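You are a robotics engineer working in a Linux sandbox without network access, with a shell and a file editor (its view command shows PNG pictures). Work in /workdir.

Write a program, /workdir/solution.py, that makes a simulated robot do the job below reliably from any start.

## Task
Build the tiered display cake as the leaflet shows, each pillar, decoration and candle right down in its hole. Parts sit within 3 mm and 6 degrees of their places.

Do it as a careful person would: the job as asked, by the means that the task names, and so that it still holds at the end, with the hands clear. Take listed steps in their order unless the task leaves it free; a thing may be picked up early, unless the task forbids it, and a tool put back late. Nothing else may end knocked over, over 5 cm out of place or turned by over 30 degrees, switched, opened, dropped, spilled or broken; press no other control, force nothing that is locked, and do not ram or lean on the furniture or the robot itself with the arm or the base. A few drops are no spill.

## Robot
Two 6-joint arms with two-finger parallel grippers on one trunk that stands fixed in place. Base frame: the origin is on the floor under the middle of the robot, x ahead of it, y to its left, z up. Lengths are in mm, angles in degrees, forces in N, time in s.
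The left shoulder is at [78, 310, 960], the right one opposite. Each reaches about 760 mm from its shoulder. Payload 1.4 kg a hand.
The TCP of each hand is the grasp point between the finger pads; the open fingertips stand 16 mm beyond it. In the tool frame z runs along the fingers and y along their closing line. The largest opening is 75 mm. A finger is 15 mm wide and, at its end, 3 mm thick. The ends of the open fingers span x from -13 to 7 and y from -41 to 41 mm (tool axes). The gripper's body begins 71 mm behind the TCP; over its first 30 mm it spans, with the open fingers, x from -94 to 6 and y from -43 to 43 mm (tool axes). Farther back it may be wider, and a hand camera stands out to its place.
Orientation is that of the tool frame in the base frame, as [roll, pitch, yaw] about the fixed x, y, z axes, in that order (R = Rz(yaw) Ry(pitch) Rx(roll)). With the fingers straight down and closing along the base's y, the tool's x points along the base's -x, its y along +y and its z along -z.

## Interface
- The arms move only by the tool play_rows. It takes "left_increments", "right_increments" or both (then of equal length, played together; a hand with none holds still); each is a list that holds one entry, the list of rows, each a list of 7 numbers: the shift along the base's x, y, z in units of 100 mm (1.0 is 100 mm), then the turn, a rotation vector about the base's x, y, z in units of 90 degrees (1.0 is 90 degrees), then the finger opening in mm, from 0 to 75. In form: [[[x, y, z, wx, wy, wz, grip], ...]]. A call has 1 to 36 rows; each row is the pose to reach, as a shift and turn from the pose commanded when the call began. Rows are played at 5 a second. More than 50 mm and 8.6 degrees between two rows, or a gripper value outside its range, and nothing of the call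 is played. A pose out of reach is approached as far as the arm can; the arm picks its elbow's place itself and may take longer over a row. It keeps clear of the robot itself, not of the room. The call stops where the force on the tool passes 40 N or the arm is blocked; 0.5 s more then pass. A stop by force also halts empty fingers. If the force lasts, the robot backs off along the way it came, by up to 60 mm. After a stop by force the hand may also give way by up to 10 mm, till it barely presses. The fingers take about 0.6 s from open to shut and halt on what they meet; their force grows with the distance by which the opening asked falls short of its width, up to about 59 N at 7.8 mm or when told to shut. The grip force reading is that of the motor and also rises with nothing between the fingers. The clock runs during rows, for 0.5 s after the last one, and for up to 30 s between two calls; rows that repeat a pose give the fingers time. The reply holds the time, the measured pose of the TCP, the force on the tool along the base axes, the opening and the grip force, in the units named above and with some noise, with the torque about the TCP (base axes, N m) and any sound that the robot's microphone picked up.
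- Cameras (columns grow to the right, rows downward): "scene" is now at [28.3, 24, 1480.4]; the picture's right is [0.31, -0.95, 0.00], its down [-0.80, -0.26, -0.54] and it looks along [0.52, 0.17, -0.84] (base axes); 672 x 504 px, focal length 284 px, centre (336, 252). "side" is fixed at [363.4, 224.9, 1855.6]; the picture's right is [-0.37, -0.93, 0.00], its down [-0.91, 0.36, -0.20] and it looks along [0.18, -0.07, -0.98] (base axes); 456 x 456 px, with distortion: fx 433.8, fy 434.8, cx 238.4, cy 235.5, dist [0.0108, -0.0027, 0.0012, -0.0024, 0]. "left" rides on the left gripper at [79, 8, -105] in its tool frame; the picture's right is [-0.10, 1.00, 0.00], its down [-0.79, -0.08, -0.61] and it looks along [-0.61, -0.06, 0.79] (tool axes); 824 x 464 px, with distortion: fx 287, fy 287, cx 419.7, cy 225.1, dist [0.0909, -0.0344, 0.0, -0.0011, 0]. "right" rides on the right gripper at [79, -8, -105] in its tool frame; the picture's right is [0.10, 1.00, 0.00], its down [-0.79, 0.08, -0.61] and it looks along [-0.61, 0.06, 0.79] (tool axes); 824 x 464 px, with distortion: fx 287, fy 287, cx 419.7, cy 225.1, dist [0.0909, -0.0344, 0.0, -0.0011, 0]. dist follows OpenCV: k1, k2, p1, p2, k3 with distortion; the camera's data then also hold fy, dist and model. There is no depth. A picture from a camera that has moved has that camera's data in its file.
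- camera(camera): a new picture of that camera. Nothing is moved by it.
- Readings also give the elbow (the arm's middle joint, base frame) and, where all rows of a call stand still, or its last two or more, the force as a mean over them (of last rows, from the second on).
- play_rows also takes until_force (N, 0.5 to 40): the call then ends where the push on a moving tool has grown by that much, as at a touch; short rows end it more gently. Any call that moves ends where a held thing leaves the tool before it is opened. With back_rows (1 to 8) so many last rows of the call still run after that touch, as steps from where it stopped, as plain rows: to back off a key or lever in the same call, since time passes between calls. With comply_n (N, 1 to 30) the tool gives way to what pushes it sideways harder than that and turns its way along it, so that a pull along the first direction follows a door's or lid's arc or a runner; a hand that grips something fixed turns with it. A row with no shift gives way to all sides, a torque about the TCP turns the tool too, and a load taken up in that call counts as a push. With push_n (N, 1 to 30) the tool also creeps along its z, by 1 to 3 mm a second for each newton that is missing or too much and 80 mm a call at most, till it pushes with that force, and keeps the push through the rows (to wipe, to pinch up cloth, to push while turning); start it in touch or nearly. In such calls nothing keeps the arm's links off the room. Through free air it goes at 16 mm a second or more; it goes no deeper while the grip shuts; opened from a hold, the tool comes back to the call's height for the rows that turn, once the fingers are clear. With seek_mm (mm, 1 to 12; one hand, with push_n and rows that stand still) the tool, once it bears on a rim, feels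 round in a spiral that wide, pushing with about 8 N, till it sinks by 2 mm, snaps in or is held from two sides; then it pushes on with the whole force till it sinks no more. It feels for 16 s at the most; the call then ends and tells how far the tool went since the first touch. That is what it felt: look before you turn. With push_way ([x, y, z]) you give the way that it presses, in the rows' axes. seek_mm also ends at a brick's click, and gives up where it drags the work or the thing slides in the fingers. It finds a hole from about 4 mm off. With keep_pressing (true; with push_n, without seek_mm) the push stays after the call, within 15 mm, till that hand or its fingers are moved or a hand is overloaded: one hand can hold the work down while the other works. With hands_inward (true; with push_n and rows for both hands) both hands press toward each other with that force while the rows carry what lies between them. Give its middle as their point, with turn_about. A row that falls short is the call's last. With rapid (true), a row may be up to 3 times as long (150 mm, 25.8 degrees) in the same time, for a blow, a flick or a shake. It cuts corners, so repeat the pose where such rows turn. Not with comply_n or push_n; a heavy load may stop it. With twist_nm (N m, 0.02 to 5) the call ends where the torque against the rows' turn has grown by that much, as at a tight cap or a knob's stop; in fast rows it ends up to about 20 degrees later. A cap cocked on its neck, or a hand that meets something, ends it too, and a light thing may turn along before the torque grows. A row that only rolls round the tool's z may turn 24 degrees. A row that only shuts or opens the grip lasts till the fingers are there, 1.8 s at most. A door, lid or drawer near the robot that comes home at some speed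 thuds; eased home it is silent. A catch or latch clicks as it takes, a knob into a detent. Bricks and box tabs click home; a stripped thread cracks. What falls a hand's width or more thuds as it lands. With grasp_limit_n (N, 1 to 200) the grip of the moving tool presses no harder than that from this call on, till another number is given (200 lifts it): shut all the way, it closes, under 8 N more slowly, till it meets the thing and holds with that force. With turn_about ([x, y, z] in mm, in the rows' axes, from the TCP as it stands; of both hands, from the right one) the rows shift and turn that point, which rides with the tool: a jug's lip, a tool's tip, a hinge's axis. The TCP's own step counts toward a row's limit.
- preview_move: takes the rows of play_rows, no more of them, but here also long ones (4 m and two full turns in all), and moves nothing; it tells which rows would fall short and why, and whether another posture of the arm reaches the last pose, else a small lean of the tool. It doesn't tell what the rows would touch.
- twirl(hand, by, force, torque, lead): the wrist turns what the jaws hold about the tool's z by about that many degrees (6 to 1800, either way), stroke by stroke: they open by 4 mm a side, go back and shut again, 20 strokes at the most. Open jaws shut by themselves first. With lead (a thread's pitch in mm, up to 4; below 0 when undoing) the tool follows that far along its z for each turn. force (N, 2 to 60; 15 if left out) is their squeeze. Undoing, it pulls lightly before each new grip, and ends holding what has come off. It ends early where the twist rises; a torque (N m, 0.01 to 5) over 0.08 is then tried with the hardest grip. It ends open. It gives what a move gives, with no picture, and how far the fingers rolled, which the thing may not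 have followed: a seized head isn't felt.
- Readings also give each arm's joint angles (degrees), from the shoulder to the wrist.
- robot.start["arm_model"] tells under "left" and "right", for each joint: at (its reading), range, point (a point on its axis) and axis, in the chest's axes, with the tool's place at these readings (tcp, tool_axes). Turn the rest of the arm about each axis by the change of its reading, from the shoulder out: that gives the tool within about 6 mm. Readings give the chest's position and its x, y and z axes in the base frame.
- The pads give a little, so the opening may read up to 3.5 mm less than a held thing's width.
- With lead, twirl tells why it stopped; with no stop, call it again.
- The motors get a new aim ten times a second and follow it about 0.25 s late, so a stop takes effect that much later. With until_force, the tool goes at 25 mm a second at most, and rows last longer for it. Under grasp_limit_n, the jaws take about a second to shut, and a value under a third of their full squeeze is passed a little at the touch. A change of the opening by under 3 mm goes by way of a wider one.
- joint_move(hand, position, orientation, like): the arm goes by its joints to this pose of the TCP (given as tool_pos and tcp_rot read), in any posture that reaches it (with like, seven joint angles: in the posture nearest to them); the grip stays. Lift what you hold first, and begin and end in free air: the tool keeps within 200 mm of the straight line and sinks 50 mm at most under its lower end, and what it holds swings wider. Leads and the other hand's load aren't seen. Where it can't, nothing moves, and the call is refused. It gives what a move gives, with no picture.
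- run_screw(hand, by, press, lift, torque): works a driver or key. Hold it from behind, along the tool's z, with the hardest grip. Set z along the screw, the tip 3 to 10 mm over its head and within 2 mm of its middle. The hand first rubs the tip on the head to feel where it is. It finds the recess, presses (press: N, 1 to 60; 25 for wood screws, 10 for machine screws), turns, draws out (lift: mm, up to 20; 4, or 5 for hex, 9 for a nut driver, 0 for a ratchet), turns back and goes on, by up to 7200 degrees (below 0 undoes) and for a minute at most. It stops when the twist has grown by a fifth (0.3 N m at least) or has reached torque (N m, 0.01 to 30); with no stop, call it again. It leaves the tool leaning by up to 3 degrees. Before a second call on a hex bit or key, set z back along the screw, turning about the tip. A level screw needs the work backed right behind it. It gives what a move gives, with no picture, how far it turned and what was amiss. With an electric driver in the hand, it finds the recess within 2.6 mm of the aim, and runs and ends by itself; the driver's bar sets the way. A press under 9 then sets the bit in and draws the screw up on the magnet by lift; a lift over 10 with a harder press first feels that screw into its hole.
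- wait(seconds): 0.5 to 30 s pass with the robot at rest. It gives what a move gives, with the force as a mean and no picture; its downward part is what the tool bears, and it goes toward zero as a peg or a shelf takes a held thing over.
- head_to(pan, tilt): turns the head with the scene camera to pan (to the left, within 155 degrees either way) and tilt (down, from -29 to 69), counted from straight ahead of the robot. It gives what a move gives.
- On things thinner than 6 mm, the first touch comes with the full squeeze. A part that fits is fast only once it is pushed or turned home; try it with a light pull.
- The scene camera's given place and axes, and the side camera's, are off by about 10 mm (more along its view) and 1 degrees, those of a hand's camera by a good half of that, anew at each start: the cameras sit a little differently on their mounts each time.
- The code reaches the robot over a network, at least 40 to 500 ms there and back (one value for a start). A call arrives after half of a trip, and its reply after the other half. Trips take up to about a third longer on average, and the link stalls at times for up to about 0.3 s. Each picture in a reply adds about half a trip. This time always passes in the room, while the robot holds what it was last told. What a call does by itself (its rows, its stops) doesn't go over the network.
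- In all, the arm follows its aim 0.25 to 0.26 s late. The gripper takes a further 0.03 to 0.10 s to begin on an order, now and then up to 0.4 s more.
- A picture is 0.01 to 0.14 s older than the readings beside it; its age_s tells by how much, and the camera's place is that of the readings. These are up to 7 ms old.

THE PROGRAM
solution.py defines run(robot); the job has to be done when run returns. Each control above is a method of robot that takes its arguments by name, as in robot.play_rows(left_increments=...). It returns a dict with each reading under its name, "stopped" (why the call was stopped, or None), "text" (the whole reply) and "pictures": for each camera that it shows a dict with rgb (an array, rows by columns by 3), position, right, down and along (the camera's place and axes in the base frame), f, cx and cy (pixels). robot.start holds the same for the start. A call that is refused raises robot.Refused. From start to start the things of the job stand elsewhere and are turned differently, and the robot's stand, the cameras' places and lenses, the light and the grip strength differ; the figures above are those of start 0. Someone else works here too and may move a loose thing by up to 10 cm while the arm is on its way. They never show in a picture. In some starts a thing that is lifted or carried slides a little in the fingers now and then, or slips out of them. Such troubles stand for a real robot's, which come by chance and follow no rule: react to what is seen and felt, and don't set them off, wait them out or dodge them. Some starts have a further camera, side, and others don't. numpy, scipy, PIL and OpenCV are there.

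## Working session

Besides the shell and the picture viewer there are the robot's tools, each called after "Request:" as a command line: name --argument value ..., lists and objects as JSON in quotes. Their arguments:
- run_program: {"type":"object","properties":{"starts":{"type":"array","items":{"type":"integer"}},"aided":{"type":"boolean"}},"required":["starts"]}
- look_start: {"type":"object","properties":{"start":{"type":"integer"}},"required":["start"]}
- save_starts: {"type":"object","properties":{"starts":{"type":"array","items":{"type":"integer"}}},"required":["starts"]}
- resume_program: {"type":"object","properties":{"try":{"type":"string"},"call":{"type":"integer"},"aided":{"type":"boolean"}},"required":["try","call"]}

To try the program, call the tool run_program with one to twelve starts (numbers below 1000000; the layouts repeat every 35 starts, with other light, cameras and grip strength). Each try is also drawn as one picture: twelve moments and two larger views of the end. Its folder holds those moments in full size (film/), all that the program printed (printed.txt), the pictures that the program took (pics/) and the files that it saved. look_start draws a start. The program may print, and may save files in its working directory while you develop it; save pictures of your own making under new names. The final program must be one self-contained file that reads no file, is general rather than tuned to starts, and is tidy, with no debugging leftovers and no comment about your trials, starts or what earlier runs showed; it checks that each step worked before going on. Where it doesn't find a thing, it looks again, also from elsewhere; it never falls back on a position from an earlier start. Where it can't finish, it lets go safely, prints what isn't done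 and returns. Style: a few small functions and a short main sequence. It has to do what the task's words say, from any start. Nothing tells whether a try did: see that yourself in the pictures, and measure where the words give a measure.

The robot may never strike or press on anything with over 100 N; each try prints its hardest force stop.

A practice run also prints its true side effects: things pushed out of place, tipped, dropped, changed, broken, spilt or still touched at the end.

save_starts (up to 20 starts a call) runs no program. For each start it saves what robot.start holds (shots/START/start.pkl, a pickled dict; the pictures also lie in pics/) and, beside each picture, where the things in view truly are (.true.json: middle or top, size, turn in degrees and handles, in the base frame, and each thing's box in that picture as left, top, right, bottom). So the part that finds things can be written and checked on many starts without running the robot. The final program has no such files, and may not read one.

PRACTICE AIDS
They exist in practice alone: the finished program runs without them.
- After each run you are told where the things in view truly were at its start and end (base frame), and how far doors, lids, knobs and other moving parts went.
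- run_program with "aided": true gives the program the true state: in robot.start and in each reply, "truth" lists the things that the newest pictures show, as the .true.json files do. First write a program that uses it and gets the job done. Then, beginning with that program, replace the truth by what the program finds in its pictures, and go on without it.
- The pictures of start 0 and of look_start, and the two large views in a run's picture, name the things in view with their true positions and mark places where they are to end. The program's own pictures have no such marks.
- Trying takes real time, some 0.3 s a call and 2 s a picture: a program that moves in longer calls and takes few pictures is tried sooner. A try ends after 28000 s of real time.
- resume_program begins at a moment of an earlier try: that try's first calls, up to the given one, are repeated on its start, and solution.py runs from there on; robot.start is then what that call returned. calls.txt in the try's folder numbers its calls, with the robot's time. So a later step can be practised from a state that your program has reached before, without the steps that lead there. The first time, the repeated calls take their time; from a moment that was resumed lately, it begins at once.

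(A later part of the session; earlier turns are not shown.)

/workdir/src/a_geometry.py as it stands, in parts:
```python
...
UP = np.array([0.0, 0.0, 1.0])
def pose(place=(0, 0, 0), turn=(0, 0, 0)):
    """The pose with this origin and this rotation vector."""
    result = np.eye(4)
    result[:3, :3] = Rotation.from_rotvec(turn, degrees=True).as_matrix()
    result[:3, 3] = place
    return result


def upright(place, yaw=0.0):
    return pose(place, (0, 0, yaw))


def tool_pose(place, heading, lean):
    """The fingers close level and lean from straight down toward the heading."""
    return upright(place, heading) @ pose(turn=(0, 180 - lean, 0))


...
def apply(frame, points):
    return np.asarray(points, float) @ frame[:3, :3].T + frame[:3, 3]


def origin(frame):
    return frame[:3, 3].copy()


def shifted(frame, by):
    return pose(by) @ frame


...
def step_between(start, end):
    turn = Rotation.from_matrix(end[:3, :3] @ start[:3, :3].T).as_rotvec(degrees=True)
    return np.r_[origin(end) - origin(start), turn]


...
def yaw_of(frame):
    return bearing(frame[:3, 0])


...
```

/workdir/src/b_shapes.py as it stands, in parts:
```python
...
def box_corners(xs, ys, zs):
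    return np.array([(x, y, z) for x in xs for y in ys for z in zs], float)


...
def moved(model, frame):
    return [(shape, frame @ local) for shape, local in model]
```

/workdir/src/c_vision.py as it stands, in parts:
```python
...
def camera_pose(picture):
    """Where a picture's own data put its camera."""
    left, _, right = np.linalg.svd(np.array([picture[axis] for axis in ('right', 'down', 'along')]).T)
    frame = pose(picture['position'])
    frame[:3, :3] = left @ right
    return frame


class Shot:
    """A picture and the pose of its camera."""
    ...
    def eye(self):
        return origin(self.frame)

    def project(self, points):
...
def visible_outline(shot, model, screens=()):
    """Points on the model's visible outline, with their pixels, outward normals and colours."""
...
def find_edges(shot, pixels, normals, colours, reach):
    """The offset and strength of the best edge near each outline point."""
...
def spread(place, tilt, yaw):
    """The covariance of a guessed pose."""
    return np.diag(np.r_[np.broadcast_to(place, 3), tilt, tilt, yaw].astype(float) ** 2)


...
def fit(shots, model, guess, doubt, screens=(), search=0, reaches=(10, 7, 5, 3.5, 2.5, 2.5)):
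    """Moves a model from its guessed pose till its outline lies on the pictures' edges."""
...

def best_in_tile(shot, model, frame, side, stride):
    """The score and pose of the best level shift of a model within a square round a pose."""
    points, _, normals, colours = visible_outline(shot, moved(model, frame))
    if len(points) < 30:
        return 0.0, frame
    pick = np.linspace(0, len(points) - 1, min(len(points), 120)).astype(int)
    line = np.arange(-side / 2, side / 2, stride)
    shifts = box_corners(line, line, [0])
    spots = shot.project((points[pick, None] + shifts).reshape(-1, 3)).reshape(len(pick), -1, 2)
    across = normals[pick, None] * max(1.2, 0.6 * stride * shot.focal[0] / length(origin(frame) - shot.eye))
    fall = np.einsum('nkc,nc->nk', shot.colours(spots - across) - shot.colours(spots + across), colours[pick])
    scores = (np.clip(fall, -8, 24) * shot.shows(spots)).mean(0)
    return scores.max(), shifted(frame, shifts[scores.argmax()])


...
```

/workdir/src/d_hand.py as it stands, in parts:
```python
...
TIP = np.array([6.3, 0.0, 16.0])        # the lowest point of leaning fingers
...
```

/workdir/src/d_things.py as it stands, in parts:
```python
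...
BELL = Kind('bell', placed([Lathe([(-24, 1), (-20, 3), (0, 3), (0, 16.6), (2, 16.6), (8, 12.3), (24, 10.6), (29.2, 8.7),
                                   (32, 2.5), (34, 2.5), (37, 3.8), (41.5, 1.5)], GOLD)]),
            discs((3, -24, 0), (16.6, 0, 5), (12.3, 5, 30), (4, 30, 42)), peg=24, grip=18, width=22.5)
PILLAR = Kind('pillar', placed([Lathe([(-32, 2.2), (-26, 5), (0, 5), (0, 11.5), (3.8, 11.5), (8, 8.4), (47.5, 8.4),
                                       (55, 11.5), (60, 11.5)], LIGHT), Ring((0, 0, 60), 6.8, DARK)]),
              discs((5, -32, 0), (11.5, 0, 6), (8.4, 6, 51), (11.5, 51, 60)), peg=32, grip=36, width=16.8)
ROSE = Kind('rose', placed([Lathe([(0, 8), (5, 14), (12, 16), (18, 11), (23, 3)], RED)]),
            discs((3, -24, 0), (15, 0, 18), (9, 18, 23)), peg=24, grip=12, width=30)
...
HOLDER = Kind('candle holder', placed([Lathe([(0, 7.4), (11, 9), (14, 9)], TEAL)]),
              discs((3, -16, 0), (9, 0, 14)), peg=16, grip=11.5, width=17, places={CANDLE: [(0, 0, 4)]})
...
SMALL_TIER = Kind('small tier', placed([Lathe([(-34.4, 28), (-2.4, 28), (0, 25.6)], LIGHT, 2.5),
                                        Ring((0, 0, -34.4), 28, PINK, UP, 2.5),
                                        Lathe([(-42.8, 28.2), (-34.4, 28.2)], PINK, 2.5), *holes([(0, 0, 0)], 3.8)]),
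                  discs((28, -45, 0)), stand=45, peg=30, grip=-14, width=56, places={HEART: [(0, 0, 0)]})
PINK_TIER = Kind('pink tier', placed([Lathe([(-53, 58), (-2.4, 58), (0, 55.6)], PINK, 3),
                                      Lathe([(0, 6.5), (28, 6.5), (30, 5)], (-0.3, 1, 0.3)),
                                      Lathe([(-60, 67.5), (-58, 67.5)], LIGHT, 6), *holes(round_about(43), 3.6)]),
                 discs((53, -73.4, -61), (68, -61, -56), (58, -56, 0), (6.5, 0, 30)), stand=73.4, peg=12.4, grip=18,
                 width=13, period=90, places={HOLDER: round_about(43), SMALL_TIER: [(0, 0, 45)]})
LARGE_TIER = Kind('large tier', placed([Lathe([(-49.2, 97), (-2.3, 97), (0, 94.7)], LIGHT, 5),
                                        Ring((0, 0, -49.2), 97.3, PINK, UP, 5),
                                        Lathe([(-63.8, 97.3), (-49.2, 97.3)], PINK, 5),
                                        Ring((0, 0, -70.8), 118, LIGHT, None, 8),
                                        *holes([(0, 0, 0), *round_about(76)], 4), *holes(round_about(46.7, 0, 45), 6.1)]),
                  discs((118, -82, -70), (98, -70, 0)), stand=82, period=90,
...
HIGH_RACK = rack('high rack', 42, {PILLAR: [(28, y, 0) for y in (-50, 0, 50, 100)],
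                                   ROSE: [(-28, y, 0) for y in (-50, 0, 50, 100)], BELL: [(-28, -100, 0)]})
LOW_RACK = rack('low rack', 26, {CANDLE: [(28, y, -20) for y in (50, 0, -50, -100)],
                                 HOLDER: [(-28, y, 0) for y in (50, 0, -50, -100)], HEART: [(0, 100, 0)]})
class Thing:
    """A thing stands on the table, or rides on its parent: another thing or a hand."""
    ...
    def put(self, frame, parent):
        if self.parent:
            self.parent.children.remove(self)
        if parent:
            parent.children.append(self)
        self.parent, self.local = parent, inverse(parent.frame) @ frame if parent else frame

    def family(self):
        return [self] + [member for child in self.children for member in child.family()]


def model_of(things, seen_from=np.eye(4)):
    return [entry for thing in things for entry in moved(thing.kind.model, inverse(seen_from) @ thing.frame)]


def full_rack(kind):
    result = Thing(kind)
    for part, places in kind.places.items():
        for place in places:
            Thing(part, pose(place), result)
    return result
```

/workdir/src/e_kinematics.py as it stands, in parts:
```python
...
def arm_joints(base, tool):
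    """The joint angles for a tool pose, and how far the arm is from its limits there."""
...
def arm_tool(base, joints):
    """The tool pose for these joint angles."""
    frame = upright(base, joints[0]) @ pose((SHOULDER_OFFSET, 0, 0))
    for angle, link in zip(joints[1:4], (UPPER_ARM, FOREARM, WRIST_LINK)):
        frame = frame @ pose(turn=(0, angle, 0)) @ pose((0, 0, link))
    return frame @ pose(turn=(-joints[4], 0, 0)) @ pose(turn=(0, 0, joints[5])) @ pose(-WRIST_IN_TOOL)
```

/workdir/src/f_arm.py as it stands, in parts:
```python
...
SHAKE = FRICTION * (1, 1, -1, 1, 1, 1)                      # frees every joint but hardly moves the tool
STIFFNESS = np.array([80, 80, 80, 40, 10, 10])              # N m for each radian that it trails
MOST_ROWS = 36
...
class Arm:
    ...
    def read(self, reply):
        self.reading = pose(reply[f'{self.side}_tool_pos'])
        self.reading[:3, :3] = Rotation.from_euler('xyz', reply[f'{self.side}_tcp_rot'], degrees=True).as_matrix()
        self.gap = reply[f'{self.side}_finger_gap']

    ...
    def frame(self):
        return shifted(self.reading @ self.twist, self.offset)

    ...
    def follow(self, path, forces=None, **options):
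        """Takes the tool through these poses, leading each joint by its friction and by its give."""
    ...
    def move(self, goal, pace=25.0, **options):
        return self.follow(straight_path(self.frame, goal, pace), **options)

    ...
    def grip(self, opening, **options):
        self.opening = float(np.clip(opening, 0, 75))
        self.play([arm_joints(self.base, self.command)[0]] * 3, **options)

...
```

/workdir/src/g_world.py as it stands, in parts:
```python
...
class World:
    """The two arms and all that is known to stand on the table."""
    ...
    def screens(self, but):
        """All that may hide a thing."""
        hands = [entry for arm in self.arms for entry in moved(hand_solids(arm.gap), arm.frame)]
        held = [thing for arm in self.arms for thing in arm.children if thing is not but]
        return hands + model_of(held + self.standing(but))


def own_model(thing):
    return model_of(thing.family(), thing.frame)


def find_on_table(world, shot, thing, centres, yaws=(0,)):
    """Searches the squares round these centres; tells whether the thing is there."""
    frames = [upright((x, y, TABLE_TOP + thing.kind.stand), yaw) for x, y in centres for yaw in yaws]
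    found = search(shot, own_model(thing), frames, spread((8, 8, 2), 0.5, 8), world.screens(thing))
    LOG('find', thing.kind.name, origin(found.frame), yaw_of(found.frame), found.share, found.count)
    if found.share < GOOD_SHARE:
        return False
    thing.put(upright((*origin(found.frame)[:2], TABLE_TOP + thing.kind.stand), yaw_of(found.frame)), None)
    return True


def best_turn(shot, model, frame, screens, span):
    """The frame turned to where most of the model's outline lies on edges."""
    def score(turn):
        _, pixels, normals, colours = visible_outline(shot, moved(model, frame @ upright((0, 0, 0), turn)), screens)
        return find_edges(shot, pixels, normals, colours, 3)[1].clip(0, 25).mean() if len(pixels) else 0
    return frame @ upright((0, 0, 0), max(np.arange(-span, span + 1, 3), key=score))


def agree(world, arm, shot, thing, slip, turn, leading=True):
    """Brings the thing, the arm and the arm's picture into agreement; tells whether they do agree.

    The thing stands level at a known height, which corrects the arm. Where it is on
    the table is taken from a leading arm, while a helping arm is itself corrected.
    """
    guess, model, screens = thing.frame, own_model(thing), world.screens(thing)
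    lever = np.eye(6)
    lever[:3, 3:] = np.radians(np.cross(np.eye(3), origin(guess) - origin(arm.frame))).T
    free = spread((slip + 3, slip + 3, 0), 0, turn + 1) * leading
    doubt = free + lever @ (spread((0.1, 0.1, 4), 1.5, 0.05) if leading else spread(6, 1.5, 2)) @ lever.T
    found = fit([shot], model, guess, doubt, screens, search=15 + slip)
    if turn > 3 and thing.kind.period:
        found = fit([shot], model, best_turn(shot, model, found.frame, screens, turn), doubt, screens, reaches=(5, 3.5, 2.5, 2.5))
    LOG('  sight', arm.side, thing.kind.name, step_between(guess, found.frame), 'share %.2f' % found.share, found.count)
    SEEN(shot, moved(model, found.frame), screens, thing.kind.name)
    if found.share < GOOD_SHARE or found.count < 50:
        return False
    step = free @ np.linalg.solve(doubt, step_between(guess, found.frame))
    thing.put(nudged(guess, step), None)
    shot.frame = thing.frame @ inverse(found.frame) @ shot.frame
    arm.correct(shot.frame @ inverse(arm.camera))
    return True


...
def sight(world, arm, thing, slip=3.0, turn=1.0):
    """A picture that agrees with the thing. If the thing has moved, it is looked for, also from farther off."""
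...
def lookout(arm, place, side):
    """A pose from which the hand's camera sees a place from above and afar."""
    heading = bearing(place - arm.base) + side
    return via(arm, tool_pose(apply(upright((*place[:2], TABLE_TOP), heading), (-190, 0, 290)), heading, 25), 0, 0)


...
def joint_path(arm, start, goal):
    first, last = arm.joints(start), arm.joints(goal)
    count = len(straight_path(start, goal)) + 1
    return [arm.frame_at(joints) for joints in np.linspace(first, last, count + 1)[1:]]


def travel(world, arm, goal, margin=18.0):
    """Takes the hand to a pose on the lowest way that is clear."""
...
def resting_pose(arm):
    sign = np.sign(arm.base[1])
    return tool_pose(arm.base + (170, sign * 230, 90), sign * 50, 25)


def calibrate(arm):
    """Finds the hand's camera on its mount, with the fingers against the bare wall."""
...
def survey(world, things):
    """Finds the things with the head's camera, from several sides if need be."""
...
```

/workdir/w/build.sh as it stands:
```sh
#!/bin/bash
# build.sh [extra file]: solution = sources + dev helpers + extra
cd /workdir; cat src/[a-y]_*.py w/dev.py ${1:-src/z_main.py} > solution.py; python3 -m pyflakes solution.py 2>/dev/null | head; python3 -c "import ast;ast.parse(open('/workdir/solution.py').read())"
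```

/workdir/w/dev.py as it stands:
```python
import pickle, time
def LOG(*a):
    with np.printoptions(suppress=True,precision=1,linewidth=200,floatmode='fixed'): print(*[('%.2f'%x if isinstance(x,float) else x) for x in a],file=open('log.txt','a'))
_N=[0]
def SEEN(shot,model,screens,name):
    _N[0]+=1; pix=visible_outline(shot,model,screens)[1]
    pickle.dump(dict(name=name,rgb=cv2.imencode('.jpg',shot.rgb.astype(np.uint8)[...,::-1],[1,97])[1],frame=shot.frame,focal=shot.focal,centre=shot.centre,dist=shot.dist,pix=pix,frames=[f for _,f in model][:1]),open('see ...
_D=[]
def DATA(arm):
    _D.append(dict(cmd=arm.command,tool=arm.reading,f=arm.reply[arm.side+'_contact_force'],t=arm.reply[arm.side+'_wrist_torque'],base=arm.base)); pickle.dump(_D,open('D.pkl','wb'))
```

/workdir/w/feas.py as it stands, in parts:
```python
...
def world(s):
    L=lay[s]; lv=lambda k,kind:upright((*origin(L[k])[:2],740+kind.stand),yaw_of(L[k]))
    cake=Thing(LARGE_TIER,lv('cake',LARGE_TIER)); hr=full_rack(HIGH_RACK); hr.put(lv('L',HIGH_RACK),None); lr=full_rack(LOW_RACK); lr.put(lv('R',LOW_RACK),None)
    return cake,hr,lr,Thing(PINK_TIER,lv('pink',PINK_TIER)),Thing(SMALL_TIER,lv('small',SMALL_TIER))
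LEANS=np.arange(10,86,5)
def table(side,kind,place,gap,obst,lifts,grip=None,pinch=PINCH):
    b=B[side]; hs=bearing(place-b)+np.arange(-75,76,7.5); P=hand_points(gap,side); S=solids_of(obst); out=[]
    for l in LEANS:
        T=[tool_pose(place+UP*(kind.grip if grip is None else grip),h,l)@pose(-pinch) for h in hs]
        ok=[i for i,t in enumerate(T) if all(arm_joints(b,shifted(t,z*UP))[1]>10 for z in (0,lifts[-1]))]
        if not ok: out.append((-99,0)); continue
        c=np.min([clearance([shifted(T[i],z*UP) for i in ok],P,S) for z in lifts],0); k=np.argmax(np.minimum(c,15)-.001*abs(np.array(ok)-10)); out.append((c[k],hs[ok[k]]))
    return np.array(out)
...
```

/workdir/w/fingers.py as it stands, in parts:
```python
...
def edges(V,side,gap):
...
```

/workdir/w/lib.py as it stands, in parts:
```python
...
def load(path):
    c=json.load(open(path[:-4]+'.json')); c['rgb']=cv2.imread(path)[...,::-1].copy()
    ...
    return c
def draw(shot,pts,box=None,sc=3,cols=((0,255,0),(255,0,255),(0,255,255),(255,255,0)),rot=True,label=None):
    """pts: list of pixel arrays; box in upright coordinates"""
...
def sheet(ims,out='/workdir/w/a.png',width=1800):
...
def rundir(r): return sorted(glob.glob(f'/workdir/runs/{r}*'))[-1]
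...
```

```bash
cd /workdir; python3 - <<'E'
s=open('src/g_world.py').read()
a=s.index('def best_turn('); b=s.index('def agree(')
bt=s[a:b]; s=s[:a]+s[b:]
s=s.replace('''    found = fit([shot], model, guess, doubt, screens, search=15 + slip)
    if turn > 3 and thing.kind.period:
        found = fit([shot], model, best_turn(shot, model, found.frame, screens, turn), doubt, screens, reaches=(5, 3.5, 2.5, 2.5))
''','''    found = fit([shot], model, guess, doubt, screens, search=15 + slip)
    if turn > 3 and thing.kind.period == 90:
        found = fit_turn(shot, model, found.frame, doubt, screens, min(45, 2 * turn))
''')
s=s.replace('''world.screens(thing))
    LOG('find',''','''world.screens(thing))
    if thing.kind.period == 90:
        found = fit_turn(shot, own_model(thing), found.frame, spread(3, 1, 4), world.screens(thing), 45)
    LOG('find',''')
open('src/g_world.py','w').write(s)
s=open('src/c_vision.py').read()
s=s.replace('''def best_in_tile(''','''def fit_turn(shot, model, frame, doubt, screens, span):
    """Fits a nearly round model anew, from the turn at which most of its outline lies on edges."""
    def score(turned):
        _, pixels, normals, colours = visible_outline(shot, moved(model, turned), screens)
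        return find_edges(shot, pixels, normals, colours, 2)[1].clip(0, 25).mean() if len(pixels) else 0
    best = max((frame @ upright((0, 0, 0), turn) for turn in np.arange(-span, span + 1, 2.5)), key=score)
    return fit([shot], model, best, doubt, screens, reaches=(5, 3.5, 2.5, 2.5))


def best_in_tile(''')
open('src/c_vision.py','w').write(s)
E
cat > w/x_turn.py <<'E'
def run(robot):
    W=World(robot); L,R=W.arms
    for a in W.arms: calibrate(a); a.follow(joint_path(a,a.frame,resting_pose(a)))
    cake=Thing(LARGE_TIER); T=[cake,full_rack(HIGH_RACK),full_rack(LOW_RACK),Thing(PINK_TIER),Thing(SMALL_TIER)]; survey(W,T)
    travel(W,L,lookout(L,origin(cake.frame),0)); sight(W,L,cake,15,40); L.grip(0,grasp_limit_n=20)
    def rep(name,want):
        DATA(L); LOG(name,'lag',step_between(want,L.frame),'F',np.array(L.reply['left_contact_force']),'dq',arm_joints(L.base,L.command)[0]-arm_joints(L.base,L.reading)[0],L.reply['stopped'])
    for name,b,r,z,h,way,N,F in (('pull',110,82,0,-30,180,11,6),('wall',205,97,-18,10,0,0,4),('pull',115,82,0,-30,180,8,5),('top',235,82,0,20,0,6,4)):
        spot=lambda: apply(upright(origin(cake.frame),b),(r,0,z)); u=upright((0,0,0),way)[:3,0]
        touch=lambda: tool_pose(spot(),h,55)@pose(-TIP if N else (4.7,0,-16)); off=(40*UP if N else -25*u)
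        travel(W,L,shifted(touch(),off)); sight(W,L,cake,8,5); before=cake.frame; t=touch(); L.move(shifted(t,off/12),pace=12)
        for k in (.5,1): L.follow([t]*2,[-N*k*UP]*2); rep(name+' press',t)
        for s in range(0,71,10):
            g=shifted(t,u*s); ok=L.follow([g]*2,[-N*UP+F*u]*2); rep(name+' %d'%s,g)
            if not ok: break
        L.follow([L.frame]*2,[-N*UP/2]*2); L.move(shifted(L.frame,off*1.2),pace=15)
        cake.put(shifted(before,u*55),None); sight(W,L,cake,20,20); LOG('RESULT',step_between(before,cake.frame))
E
w/build.sh w/x_turn.py
```

```text
(no output)
```

Request:
run_program --starts '[0]'

```text
start 0: the program ran to its end; ended at 159 s after 77 calls; force stops 0; side effects: none; picture: runs/017_start0/film.png
truly, at the start (base frame, mm): large cake tier middle [548.0, 180.0, 781.0], turned -94.0 degrees; cake pillar middle [504.0, 609.0, 796.0], turned -92.0 degrees; sugar rose middle [448.0, 611.0, 781.0], turned -92.0 degrees; candle holder middle [478.0, -231.0, 765.0], turned -91.0 degrees; cake candle middle [534.0, -232.0, 780.0], turned -91.0 degrees; cake pillar middle [503.0, 559.0, 796.0], turned -92.0 degrees; sugar rose middle [447.0, 561.0, 781.0], turned -92.0 degrees; candle holder middle [479.0, -181.0, 765.0], turned -91.0 degrees; cake candle middle [535.0, -182.0, 780.0], turned -91.0 degrees; cake pillar middle [501.0, 509.0, 796.0], turned -92.0 degrees; sugar rose middle [445.0, 511.0, 781.0], turned -92.0 degrees; candle holder middle [480.0, -131.0, 765.0], turned -91.0 degrees; cake candle middle [536.0, -132.0, 780.0], turned -91.0 degrees; cake pillar middle [500.0, 459.0, 796.0], turned -92.0 degrees; sugar rose middle [444.0, 461.0, 781.0], turned -92.0 degrees; candle holder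 middle [481.0, -81.0, 765.0], turned -91.0 degrees
truly, at the end (base frame, mm): large cake tier middle [614.0, 195.0, 781.0], turned -77.0 degrees; cake pillar middle [504.0, 609.0, 796.0], turned -92.0 degrees; sugar rose middle [448.0, 611.0, 781.0], turned -92.0 degrees; candle holder middle [478.0, -231.0, 765.0], turned -91.0 degrees; cake candle middle [534.0, -232.0, 780.0], turned -91.0 degrees; cake pillar middle [503.0, 559.0, 796.0], turned -92.0 degrees; sugar rose middle [447.0, 561.0, 781.0], turned -92.0 degrees; candle holder middle [479.0, -181.0, 765.0], turned -91.0 degrees; cake candle middle [535.0, -182.0, 780.0], turned -91.0 degrees; cake pillar middle [501.0, 509.0, 796.0], turned -92.0 degrees; sugar rose middle [445.0, 511.0, 781.0], turned -92.0 degrees; candle holder middle [480.0, -131.0, 765.0], turned -91.0 degrees; cake candle middle [536.0, -132.0, 780.0], turned -91.0 degrees; cake pillar middle [500.0, 459.0, 796.0], turned -92.0 degrees; sugar rose middle [444.0, 461.0, 781.0], turned -92.0 degrees; candle holder middle [481.0, -81.0, 765.0], turned -91.0 degrees
```

```bash
cd /workdir; cat runs/017_start0/log.txt | grep -v '^      #' | tail -n +10 | head -90; cd w; cat > kp.py <<'E'
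from lib import *
D=pickle.load(open(rundir(sys.argv[1])+'/D.pkl','rb')); A=[];B=[]
for d in D:
    q=arm_joints(d['base'],d['tool'])[0]; dq=arm_joints(d['base'],d['cmd'])[0]-q
    J=np.array([step_between(d['tool'],arm_tool(d['base'],q+.01*e))/.01 for e in np.eye(6)])
    tau=-(np.degrees(J[:,:3])/1000@d['f']+J[:,3:]@d['t']); A.append(np.radians(dq)); B.append(tau)
A=np.array(A);B=np.array(B)
for j in range(6):
    c=np.polyfit(A[:,j],B[:,j],1); print(j,c,np.std(B[:,j]-np.polyval(c,A[:,j])),np.degrees(A[:,j]).std())
E
python3 kp.py 017
```

```text
  travel left [512.1 253.7 876.3] rise 0 0 spare 12.0 [30.0 30.0] 12
  sight left large tier [-1.0  9.3  2.2  1.7 -1.0  0.5] share 0.85 351
pull press lag [ 0.9 -1.0 -0.6 -0.1 -0.6  0.1] F [-0.5  1.3  7.0] dq [-0.1  2.3  1.5  2.1  0.6 -0.2] None
pull press lag [ 1.0  1.5 -0.9  0.2 -0.6  0.4] F [-0.5 -0.3  6.8] dq [0.2 2.3 1.5 4.6 1.5 0.3] None
pull 0 lag [-1.4 -3.9 -1.9 -0.6 -1.0 -0.6] F [1.4 1.3 9.8] dq [-0.2  2.8  2.3  7.5  1.0 -0.3] None
pull 10 lag [-0.6 -1.8 -2.9 -0.4 -1.8 -0.1] F [ 2.7 -0.2  9.2] dq [ 0.2  2.3  3.0  9.5  1.6 -0.2] None
pull 20 lag [-1.1 -1.4 -2.8 -0.5 -2.2 -0.0] F [ 2.2 -0.2  9.7] dq [ 0.1  2.2  2.5 10.5  1.7 -0.1] None
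pull 30 lag [-1.4 -2.1 -2.6 -0.6 -2.1 -0.1] F [ 2.5 -0.5  8.2] dq [ 0.2  2.1  2.5 10.2  1.8 -0.0] None
pull 40 lag [-50.6  -1.4 -49.1  -0.5  11.1   0.7] F [-1.4 -1.1  0.9] dq [ 0.1  0.2  0.1  1.2  0.9 -0.1] None
pull 50 lag [-43.6  -1.4 -47.1  -0.6  10.7   0.7] F [ 3.3 -0.1 -3.7] dq [ 0.1 -0.6  0.1 -0.1 -0.0 -0.1] None
pull 60 lag [-42.2  -2.1 -45.8  -0.6  10.9   0.7] F [ 2.4 -0.1 -1.7] dq [ 0.3 -0.8  0.6 -0.7 -0.2  0.1] None
pull 70 lag [-43.9  -2.3 -44.8  -0.5  11.1   0.7] F [ 2.7 -1.2 -2.2] dq [ 0.4 -0.5  0.4 -1.1 -0.2  0.1] None
  sight left large tier [ 22.7 -11.3  -0.5   1.1  -1.1  27.6] share 0.18 446
find large tier [546.4 176.6 820.4] -4.81 0.72 436
  sight left large tier [-0.0 -0.0 -1.6 -0.2  0.2 -0.0] share 0.72 436
RESULT [ 0.0 -3.0  0.0  0.0  0.0  0.1]
  travel left [418.0 132.9 809.3] rise 0 60 spare 3.7 [30.0 21.7] 16
  sight left large tier [-0.4 -1.4 -2.6 -2.6  0.3 -2.6] share 0.79 266
wall press lag [-0.5 -0.7 -0.7  0.3  0.6 -0.3] F [-1.7 -0.9 -2.5] dq [ 0.3 -0.9 -0.3 -0.4 -0.2 -0.5] None
wall press lag [-1.2  0.3 -1.2  0.2  0.5 -0.2] F [ 3.0 -2.7 -1.2] dq [ 0.2 -0.9  0.8 -1.1  0.7 -0.4] None
wall 0 lag [-0.5  1.1 -0.5 -0.0  0.1  0.0] F [-2.9 -2.6 -4.1] dq [ 0.6 -1.2 -0.4 -1.5  1.5 -0.6] None
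wall 10 lag [ 3.4 -0.5  0.4 -0.2  0.3 -0.0] F [-5.7  1.1  1.5] dq [ 0.3  0.2 -0.7 -1.2  0.9  0.1] None
wall 20 lag [ 5.4 -1.0  0.6 -0.5 -0.1 -0.0] F [-5.5  1.4  1.6] dq [ 0.3 -0.0 -0.7 -1.5  0.9  0.1] None
wall 30 lag [ 3.7 -1.7  0.8 -0.2 -0.1  0.0] F [-5.7  1.6  1.4] dq [ 0.6  0.1 -0.7 -0.7  0.5  0.2] None
wall 40 lag [ 3.8 -1.8  0.9 -0.4 -0.3  0.1] F [-5.4  0.4  1.0] dq [ 0.6  0.1 -0.9 -0.3  0.4  0.3] None
wall 50 lag [ 3.5 -1.7  1.4 -0.4 -0.2 -0.0] F [-5.7  1.0  0.7] dq [ 0.6  0.2 -1.0 -0.5  0.5  0.3] None
wall 60 lag [ 1.7 -2.8  1.9 -0.3 -0.0 -0.1] F [-5.4  0.1  1.1] dq [ 0.8  0.5 -1.0 -1.1  0.3  0.5] None
wall 70 lag [ 0.8 -2.9  2.3 -0.5 -0.1 -0.1] F [-7.0 -0.1  1.3] dq [ 0.9  0.7 -1.3 -0.8  0.4  0.5] None
  sight left large tier [ 5.4 13.7  2.7  0.1 -0.5  7.5] share 0.87 268
RESULT [60.5 13.7  0.0  0.0  0.0  7.5]
  travel left [563.6 267.4 876.3] rise 60 0 spare 5.8 [24.9 30.0] 14
  sight left large tier [ 1.0  9.4 -1.6  2.0 -1.9  8.1] share 0.86 353
pull press lag [ 1.7  0.4 -0.1  0.2 -0.9  0.1] F [-4.2 -1.1  4.0] dq [ 0.3  2.1 -0.1  1.8  0.3  0.3] None
pull press lag [ 1.3  0.7 -0.3 -0.2 -0.6  0.4] F [-1.3 -0.7  3.6] dq [ 0.2  1.7  0.9  3.8  1.1 -0.1] None
pull 0 lag [ 0.3 -3.1 -1.1 -0.5 -0.5 -0.3] F [2.8 0.1 6.8] dq [-0.1  2.1  2.1  5.2  0.6 -0.1] None
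pull 10 lag [ 0.4 -0.8 -1.6 -0.3 -1.3  0.1] F [ 3.3 -1.2  6.6] dq [0.2 2.0 2.6 7.0 1.3 0.0] None
pull 20 lag [ 0.1 -1.4 -1.3 -0.3 -1.3  0.1] F [ 3.5 -0.1  6.5] dq [0.3 2.0 2.6 7.0 1.3 0.1] None
pull 30 lag [-0.6 -1.6 -1.5 -0.4 -1.3  0.1] F [ 3.5 -0.3  6.7] dq [0.3 2.0 2.4 7.1 1.3 0.2] None
pull 40 lag [-36.2  -2.6 -36.8  -0.7   7.9   0.7] F [-0.5 -0.1  2.7] dq [0.3 0.9 0.1 1.3 0.6 0.2] None
pull 50 lag [-32.0  -2.5 -40.6  -0.7   8.2   0.7] F [ 1.1  0.6 -1.9] dq [ 0.3 -0.7 -0.0  0.0 -0.3  0.2] None
pull 60 lag [-35.7  -2.6 -44.2  -0.8   9.0   0.8] F [ 3.2 -0.5 -2.6] dq [ 0.3 -1.1  0.3 -0.0 -0.5  0.3] None
pull 70 lag [-30.0  -1.3 -38.9  -0.7   8.2   1.0] F [ 2.7 -0.3 -1.9] dq [ 0.2 -1.0  0.5 -0.2 -0.5  0.4] None
  sight left large tier [ 25.6 -17.5   7.3   0.5  -0.8 -18.3] share 0.13 443
find large tier [604.7 193.5 821.3] 8.87 0.69 453
  sight left large tier [ 0.0  0.0 -0.7 -0.1  0.2  2.3] share 0.69 448
RESULT [-1.0 -2.3  0.0  0.0  0.0  3.1]
  travel left [548.8 123.1 876.3] rise 30 0 spare 7.9 [30.0 30.0] 16
  sight left large tier [ 0.5 -5.2 -3.4 -2.8 -0.4 -2.5] share 0.81 359
top press lag [ 1.2 -2.2  0.1 -0.6 -0.5 -0.3] F [-0.4 -0.5  5.1] dq [-0.2  1.9  1.2  1.0 -1.3 -0.4] None
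top press lag [ 1.8 -0.5  0.3 -0.4 -0.2  0.0] F [-2.6  2.1  2.5] dq [ 0.1  1.1  0.9  2.0 -1.6 -0.3] None
top 0 lag [ 1.9 -0.3  0.5 -0.4 -0.3 -0.1] F [ 0.9 -1.0  2.9] dq [ 0.1  0.8  1.3  1.3 -1.1 -0.1] None
top 10 lag [ 4.6 -2.3 -0.1 -1.1 -1.0 -0.3] F [-6.8  1.9  6.3] dq [ 0.5  2.4 -0.1  2.5 -1.6 -0.0] None
top 20 lag [ 5.0 -0.5 -0.0 -0.9 -0.9  0.3] F [-5.0  1.9  3.9] dq [ 0.4  2.3  0.3  1.8 -1.1  0.4] None
top 30 lag [ 6.2 -1.0 -0.0 -1.3 -1.1  0.0] F [-4.4  1.6  4.2] dq [ 0.3  2.3  0.2  2.4 -1.7  0.2] None
top 40 lag [ 7.7 -0.8  0.1 -1.2 -1.6  0.3] F [-5.1  1.4  4.5] dq [ 0.4  2.1  0.3  3.0 -1.1  0.2] None
top 50 lag [ 9.1 -4.2 -0.7 -2.0 -1.7 -0.1] F [-3.1  0.8  4.4] dq [ 0.4  1.8  0.8  3.0 -1.3  0.5] None
top 60 lag [ 3.2 -2.7 -2.8 -0.8 -0.7 -0.0] F [-7.1  2.8  5.1] dq [ 0.7  2.3  0.2  2.0 -1.1  0.3] None
top 70 lag [ 2.7 -3.3 -2.9 -1.1 -0.4 -0.5] F [-5.4  1.2  6.5] dq [ 0.6  2.5  0.1  1.9 -1.3  0.3] None
  sight left large tier [18.0 17.3  3.0  0.4 -0.1  4.8] share 0.23 363
find large tier [632.9 315.8 821.8] 9.10 0.28 272
  travel left [ 473.0  224.9 1030.0] rise 0 0 spare 12.0 [30.0 30.0] 13
find large tier [618.7 193.1 822.2] 11.08 0.95 508
  sight left large tier [-0.0 -0.0  0.2  0.6 -1.0  0.0] share 0.94 508
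RESULT [10.3  0.1  0.0  0.0  0.0  2.4]
0 [51.28 -0.07] 0.36338654153892014 0.25029108971290087
1 [67.94  0.12] 0.7334348773822688 1.2707304943615083
2 [84.35 -0.23] 0.4053132248280094 1.1409155261741504
3 [12.65 -0.21] 0.44032054679149424 3.3343293090411494
4 [14.5  -0.07] 0.1778497720576765 1.0331821976145463
5 [-1.4  -0.02] 0.07630950883264727 0.27278291628761847
```

```bash
cd /workdir; sed -i 's/STIFFNESS = np.array(\[80, 80, 80, 40, 10, 10\]) /STIFFNESS = np.array([80, 80, 80, 10, 10, 10]) /' src/f_arm.py; mv src/h_turn.py w/old_turn.py; cd w; cat > feas2.py <<'E'
from feas import *
import feas
feas.LEANS=LEANS=np.arange(10,76,5)
def scene(c,yaw,upper):
    cake=Thing(LARGE_TIER,upright((*c,822),yaw))
    for p in LARGE_TIER.places[PILLAR]: Thing(PILLAR,cake.frame@pose(p),cake)
    Thing(BELL,cake.frame,cake)
    if upper:
        for p in LARGE_TIER.places[ROSE]: Thing(ROSE,cake.frame@pose(p),cake)
        pink=Thing(PINK_TIER,cake.frame@pose((0,0,121)),cake); Thing(SMALL_TIER,pink.frame@pose((0,0,45)),pink)
    return cake
for kind,r,z,gap,lifts,pins in ((ROSE,76,0,36,(0,10,16),((12,(1,0,10)),)),(HOLDER,43,121,23,(0,5,9),((12,(1,0,10)),(12.5,(3.5,0,11))))):
  for grip,pin in pins:
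    print(kind.name,grip,pin)
    for c in ((460,190),(500,180),(530,170),(560,200),(590,170)):
      for lift in lifts:
        line='%s lift %2d'%(c,lift)
        for nm,b,side in (('far',0,'left'),('left',90,'left'),('right',-90,'left'),('rightR',-90,'right')):
            cake=scene(c,0,kind is HOLDER); p=apply(cake.frame@upright((0,0,z),b),(r,0,lift))
            t=table(side,kind,p,gap,cake.family(),(0,kind.peg+6-lift),grip=grip,pinch=np.array(pin,float)); i=np.argmax(t[:,0]); line+=' | %s %5.1f l%d h%4.0f'%(nm,t[i,0],LEANS[i],t[i,1])
        print(line,flush=True)
E
python3 feas2.py
```

```text
rose 12 (1, 0, 10)
(460, 190) lift  0 | far   5.2 l10 h -13 | left   5.2 l75 h -12 | right   5.2 l75 h  13 | rightR   5.2 l75 h  46
(460, 190) lift 10 | far  15.2 l10 h  -6 | left  15.1 l75 h -27 | right  15.2 l75 h  28 | rightR  15.2 l75 h  46
(460, 190) lift 16 | far  17.2 l10 h  -6 | left  18.1 l70 h -35 | right  17.5 l65 h  35 | rightR  20.8 l75 h  46
(500, 180) lift  0 | far   4.5 l20 h  -6 | left   5.2 l75 h -13 | right   5.2 l75 h  13 | rightR   5.2 l75 h  43
(500, 180) lift 10 | far  11.8 l25 h -66 | left  15.2 l75 h -28 | right  15.2 l75 h  28 | rightR  15.2 l75 h  43
(500, 180) lift 16 | far  14.0 l30 h  54 | left  17.7 l65 h -36 | right  17.7 l65 h  36 | rightR  20.4 l75 h  43
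(530, 170) lift  0 | far   4.3 l25 h -36 | left   5.2 l75 h -14 | right   5.2 l75 h  14 | rightR   5.2 l75 h  40
(530, 170) lift 10 | far  11.0 l30 h -51 | left  15.2 l75 h -29 | right  15.2 l75 h  29 | rightR  15.2 l75 h  40
(530, 170) lift 16 | far  13.5 l30 h -51 | left  17.9 l65 h -37 | right  17.8 l65 h  36 | rightR  20.0 l75 h  40
(560, 200) lift  0 | far   4.0 l35 h -40 | left   5.2 l75 h -18 | right   5.2 l75 h  18 | rightR   5.2 l75 h  40
(560, 200) lift 10 | far   9.3 l40 h -40 | left  15.2 l75 h -33 | right  15.2 l75 h  33 | rightR  15.2 l75 h  40
(560, 200) lift 16 | far  12.5 l35 h -47 | left  18.2 l75 h -33 | right  17.5 l70 h  33 | rightR  20.1 l75 h  40
(590, 170) lift  0 | far   3.9 l40 h -35 | left   5.2 l75 h -13 | right   5.2 l75 h  16 | rightR   5.2 l75 h  37
(590, 170) lift 10 | far   6.2 l40 h -35 | left  15.2 l75 h -28 | right  15.2 l75 h  31 | rightR  15.2 l75 h  37
(590, 170) lift 16 | far   8.3 l45 h -35 | left  17.7 l65 h -36 | right  17.8 l60 h  39 | rightR  19.3 l75 h  37
candle holder 12 (1, 0, 10)
(460, 190) lift  0 | far   2.5 l15 h   1 | left   5.2 l75 h -77 | right   2.4 l15 h -88 | rightR   5.2 l75 h  71
(460, 190) lift  5 | far   3.9 l15 h   1 | left   7.7 l65 h -85 | right   3.7 l15 h -88 | rightR   8.8 l75 h  93
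(460, 190) lift  9 | far   5.3 l15 h   1 | left   7.7 l65 h -85 | right   5.2 l15 h -88 | rightR   8.8 l75 h  93
(500, 180) lift  0 | far  -1.7 l25 h   1 | left   5.2 l75 h -77 | right   1.0 l55 h  55 | rightR   5.2 l75 h  75
(500, 180) lift  5 | far  -0.4 l25 h   1 | left   7.8 l65 h -85 | right   1.0 l55 h  55 | rightR   9.5 l75 h  90
(500, 180) lift  9 | far   0.9 l25 h   1 | left   7.8 l65 h -85 | right   1.0 l55 h  55 | rightR   9.5 l75 h  90
(530, 170) lift  0 | far  -3.4 l75 h -82 | left   5.2 l75 h -70 | right   0.6 l75 h  47 | rightR   5.2 l75 h  72
(530, 170) lift  5 | far  -2.3 l30 h   1 | left   6.9 l75 h -78 | right   0.6 l75 h  47 | rightR   8.9 l75 h  87
(530, 170) lift  9 | far  -0.7 l30 h   1 | left   6.9 l75 h -78 | right   0.6 l75 h  47 | rightR   8.9 l75 h  87
(560, 200) lift  0 | far  -4.3 l75 h -78 | left   5.2 l75 h -74 | right   1.3 l75 h  52 | rightR   5.2 l75 h  72
(560, 200) lift  5 | far  -4.0 l75 h -78 | left   6.1 l75 h -74 | right   1.3 l75 h  52 | rightR   7.3 l75 h  80
(560, 200) lift  9 | far  -2.5 l35 h  -3 | left   6.1 l75 h -74 | right   1.3 l75 h  52 | rightR   7.3 l75 h  80
(590, 170) lift  0 | far  -6.4 l75 h -73 | left   5.2 l75 h -77 | right   0.9 l75 h  49 | rightR   5.2 l75 h  76
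(590, 170) lift  5 | far  -5.8 l75 h -73 | left   6.6 l75 h -77 | right   0.9 l75 h  49 | rightR   6.5 l75 h  76
(590, 170) lift  9 | far  -4.5 l40 h  -5 | left   6.6 l75 h -77 | right   0.9 l75 h  49 | rightR   6.5 l75 h  76
candle holder 12.5 (3.5, 0, 11)
(460, 190) lift  0 | far   5.4 l15 h   1 | left   7.6 l65 h -85 | right   5.3 l15 h -88 | rightR   8.4 l75 h  86
(460, 190) lift  5 | far   6.1 l15 h   1 | left   7.6 l65 h -85 | right   6.0 l15 h -88 | rightR   9.1 l75 h  93
(460, 190) lift  9 | far   7.4 l15 h   1 | left   7.6 l65 h -85 | right   7.3 l15 h -88 | rightR   9.1 l75 h  93
(500, 180) lift  0 | far   0.7 l25 h   1 | left   7.3 l60 h -85 | right   0.9 l75 h  47 | rightR   8.4 l75 h  90
(500, 180) lift  5 | far   1.3 l25 h   1 | left   7.3 l60 h -85 | right   0.9 l75 h  47 | rightR   9.8 l75 h  90
(500, 180) lift  9 | far   3.6 l25 h   1 | left   7.3 l60 h -85 | right   1.8 l20 h -73 | rightR   9.8 l75 h  90
(530, 170) lift  0 | far  -1.0 l30 h   1 | left   7.2 l75 h -78 | right   0.9 l75 h  47 | rightR   8.4 l75 h  87
(530, 170) lift  5 | far  -0.7 l30 h   1 | left   7.2 l75 h -78 | right   0.9 l75 h  47 | rightR   9.2 l75 h  87
(530, 170) lift  9 | far   1.9 l30 h   1 | left   7.2 l75 h -78 | right   0.9 l75 h  47 | rightR   9.2 l75 h  87
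(560, 200) lift  0 | far  -3.4 l35 h  -3 | left   6.4 l75 h -74 | right   1.6 l75 h  52 | rightR   7.6 l75 h  80
(560, 200) lift  5 | far  -3.4 l35 h  -3 | left   6.4 l75 h -74 | right   1.6 l75 h  52 | rightR   7.6 l75 h  80
(560, 200) lift  9 | far  -0.2 l35 h  -3 | left   6.4 l75 h -74 | right   1.6 l75 h  52 | rightR   7.6 l75 h  80
(590, 170) lift  0 | far  -5.7 l75 h -73 | left   7.0 l75 h -77 | right   1.2 l75 h  49 | rightR   6.9 l75 h  76
(590, 170) lift  5 | far  -5.6 l70 h -73 | left   7.0 l75 h -77 | right   1.2 l75 h  49 | rightR   6.9 l75 h  76
(590, 170) lift  9 | far  -2.3 l40 h  -5 | left   7.0 l75 h -77 | right   1.2 l75 h  49 | rightR   6.9 l75 h  76
```

```bash
cd /workdir/w; cat > edge.py <<'E'
from lib import *
lay=pickle.load(open('lay.pkl','rb')); ims=[]; out={}
for s in range(35):
    st=pickle.load(open(f'../shots/{s}/start.pkl','rb')); p=st['pictures']['scene']; sh=Shot(p,camera_pose(p)); c=origin(lay[s]['cake'])
    f=fit([sh],model_of([Thing(LARGE_TIER)]),lay[s]['cake'],spread((20,20,2),.5,3),search=20); d=origin(f.frame)-c
    best=None; ys=np.arange(-250,200,5.)
    for yaw in np.arange(-12,12.1,1):
        xs=np.arange(-330,-110,1.); pts=apply(upright((*(c+d)[:2],740),yaw),box_corners(xs,ys,[0])); px=sh.project(pts).reshape(len(xs),len(ys),2); col=sh.colours(px)
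        g=np.minimum(np.abs(col[4:]-col[:-4]).sum(-1),30).mean(1); k=g.argmax()
        if best is None or g[k]>best[0]: best=(g[k],xs[k+2],yaw,px[k+2])
    fr=[apply(lay[s][k],[(-55,125,0),(-55,-125,0)])[:,0].min() for k in 'LR']; out[s]=(c[0]+best[1],best[2])
    print(s,'cake',c[:2],'edge x %.0f rel %.0f yaw %.0f score %.0f'%(c[0]+best[1],best[1],best[2],best[0]),'rack fronts',np.round(fr),'cake yaw %.0f'%yaw_of(lay[s]['cake']))
    if s%6==4: ims.append(draw(sh,[best[3]],[130,150,580,400],1.1,rot=False,label=s))
sheet(ims,width=1500); pickle.dump(out,open('edge.pkl','wb'))
E
python3 edge.py
```

```text
0 cake [548. 180.] edge x 319 rel -229 yaw 0 score 30 rack fronts [415. 450.] cake yaw -4
1 cake [583. 167.] edge x 369 rel -214 yaw 0 score 30 rack fronts [406. 438.] cake yaw -5
2 cake [562. 173.] edge x 320 rel -242 yaw -1 score 29 rack fronts [352. 400.] cake yaw -4
3 cake [562. 197.] edge x 320 rel -242 yaw 1 score 30 rack fronts [355. 427.] cake yaw 2
4 cake [540. 197.] edge x 319 rel -221 yaw 0 score 29 rack fronts [363. 435.] cake yaw 1
5 cake [600. 196.] edge x 321 rel -279 yaw 0 score 30 rack fronts [405. 385.] cake yaw 0
6 cake [607. 187.] edge x 325 rel -282 yaw 0 score 30 rack fronts [375. 415.] cake yaw 2
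7 cake [565. 170.] edge x 317 rel -248 yaw -1 score 30 rack fronts [372. 384.] cake yaw 0
8 cake [526. 242.] edge x 320 rel -206 yaw 0 score 30 rack fronts [371. 401.] cake yaw 3
9 cake [572. 154.] edge x 322 rel -250 yaw 0 score 29 rack fronts [385. 403.] cake yaw -5
10 cake [558. 154.] edge x 321 rel -237 yaw -1 score 29 rack fronts [423. 422.] cake yaw -2
11 cake [539. 229.] edge x 320 rel -219 yaw 0 score 29 rack fronts [374. 428.] cake yaw -10
12 cake [597. 146.] edge x 321 rel -276 yaw 1 score 30 rack fronts [409. 388.] cake yaw 0
13 cake [545. 181.] edge x 321 rel -224 yaw -1 score 30 rack fronts [418. 435.] cake yaw -10
14 cake [584. 152.] edge x 319 rel -265 yaw 0 score 28 rack fronts [385. 427.] cake yaw 1
15 cake [593. 192.] edge x 321 rel -272 yaw 1 score 30 rack fronts [379. 399.] cake yaw 5
16 cake [651. 177.] edge x 369 rel -282 yaw 0 score 30 rack fronts [462. 420.] cake yaw -9
17 cake [553. 177.] edge x 321 rel -232 yaw -1 score 29 rack fronts [358. 423.] cake yaw 0
18 cake [592. 156.] edge x 320 rel -272 yaw -1 score 30 rack fronts [400. 431.] cake yaw -1
19 cake [604. 155.] edge x 322 rel -282 yaw 1 score 28 rack fronts [361. 425.] cake yaw 6
20 cake [598. 195.] edge x 319 rel -279 yaw 1 score 30 rack fronts [393. 406.] cake yaw 2
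21 cake [546. 129.] edge x 319 rel -227 yaw 0 score 29 rack fronts [342. 375.] cake yaw 4
22 cake [576. 179.] edge x 321 rel -255 yaw 1 score 30 rack fronts [355. 411.] cake yaw 13
23 cake [612. 191.] edge x 370 rel -242 yaw 0 score 30 rack fronts [420. 398.] cake yaw 1
24 cake [602. 188.] edge x 320 rel -282 yaw -1 score 30 rack fronts [394. 408.] cake yaw -1
25 cake [564. 171.] edge x 320 rel -244 yaw 0 score 30 rack fronts [391. 447.] cake yaw -7
26 cake [613. 175.] edge x 318 rel -295 yaw 0 score 30 rack fronts [370. 380.] cake yaw 1
27 cake [592. 186.] edge x 322 rel -270 yaw 0 score 26 rack fronts [374. 410.] cake yaw 2
28 cake [562. 153.] edge x 319 rel -243 yaw 1 score 30 rack fronts [419. 384.] cake yaw -4
29 cake [571. 169.] edge x 321 rel -250 yaw -1 score 29 rack fronts [379. 349.] cake yaw 2
30 cake [603. 160.] edge x 321 rel -282 yaw 1 score 30 rack fronts [389. 420.] cake yaw -4
31 cake [593. 166.] edge x 321 rel -272 yaw 0 score 29 rack fronts [400. 436.] cake yaw -3
32 cake [607. 170.] edge x 360 rel -247 yaw -1 score 30 rack fronts [468. 394.] cake yaw 7
33 cake [574. 156.] edge x 370 rel -204 yaw -1 score 29 rack fronts [475. 442.] cake yaw 4
34 cake [604. 164.] edge x 320 rel -284 yaw -1 score 29 rack fronts [359. 376.] cake yaw -7
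```

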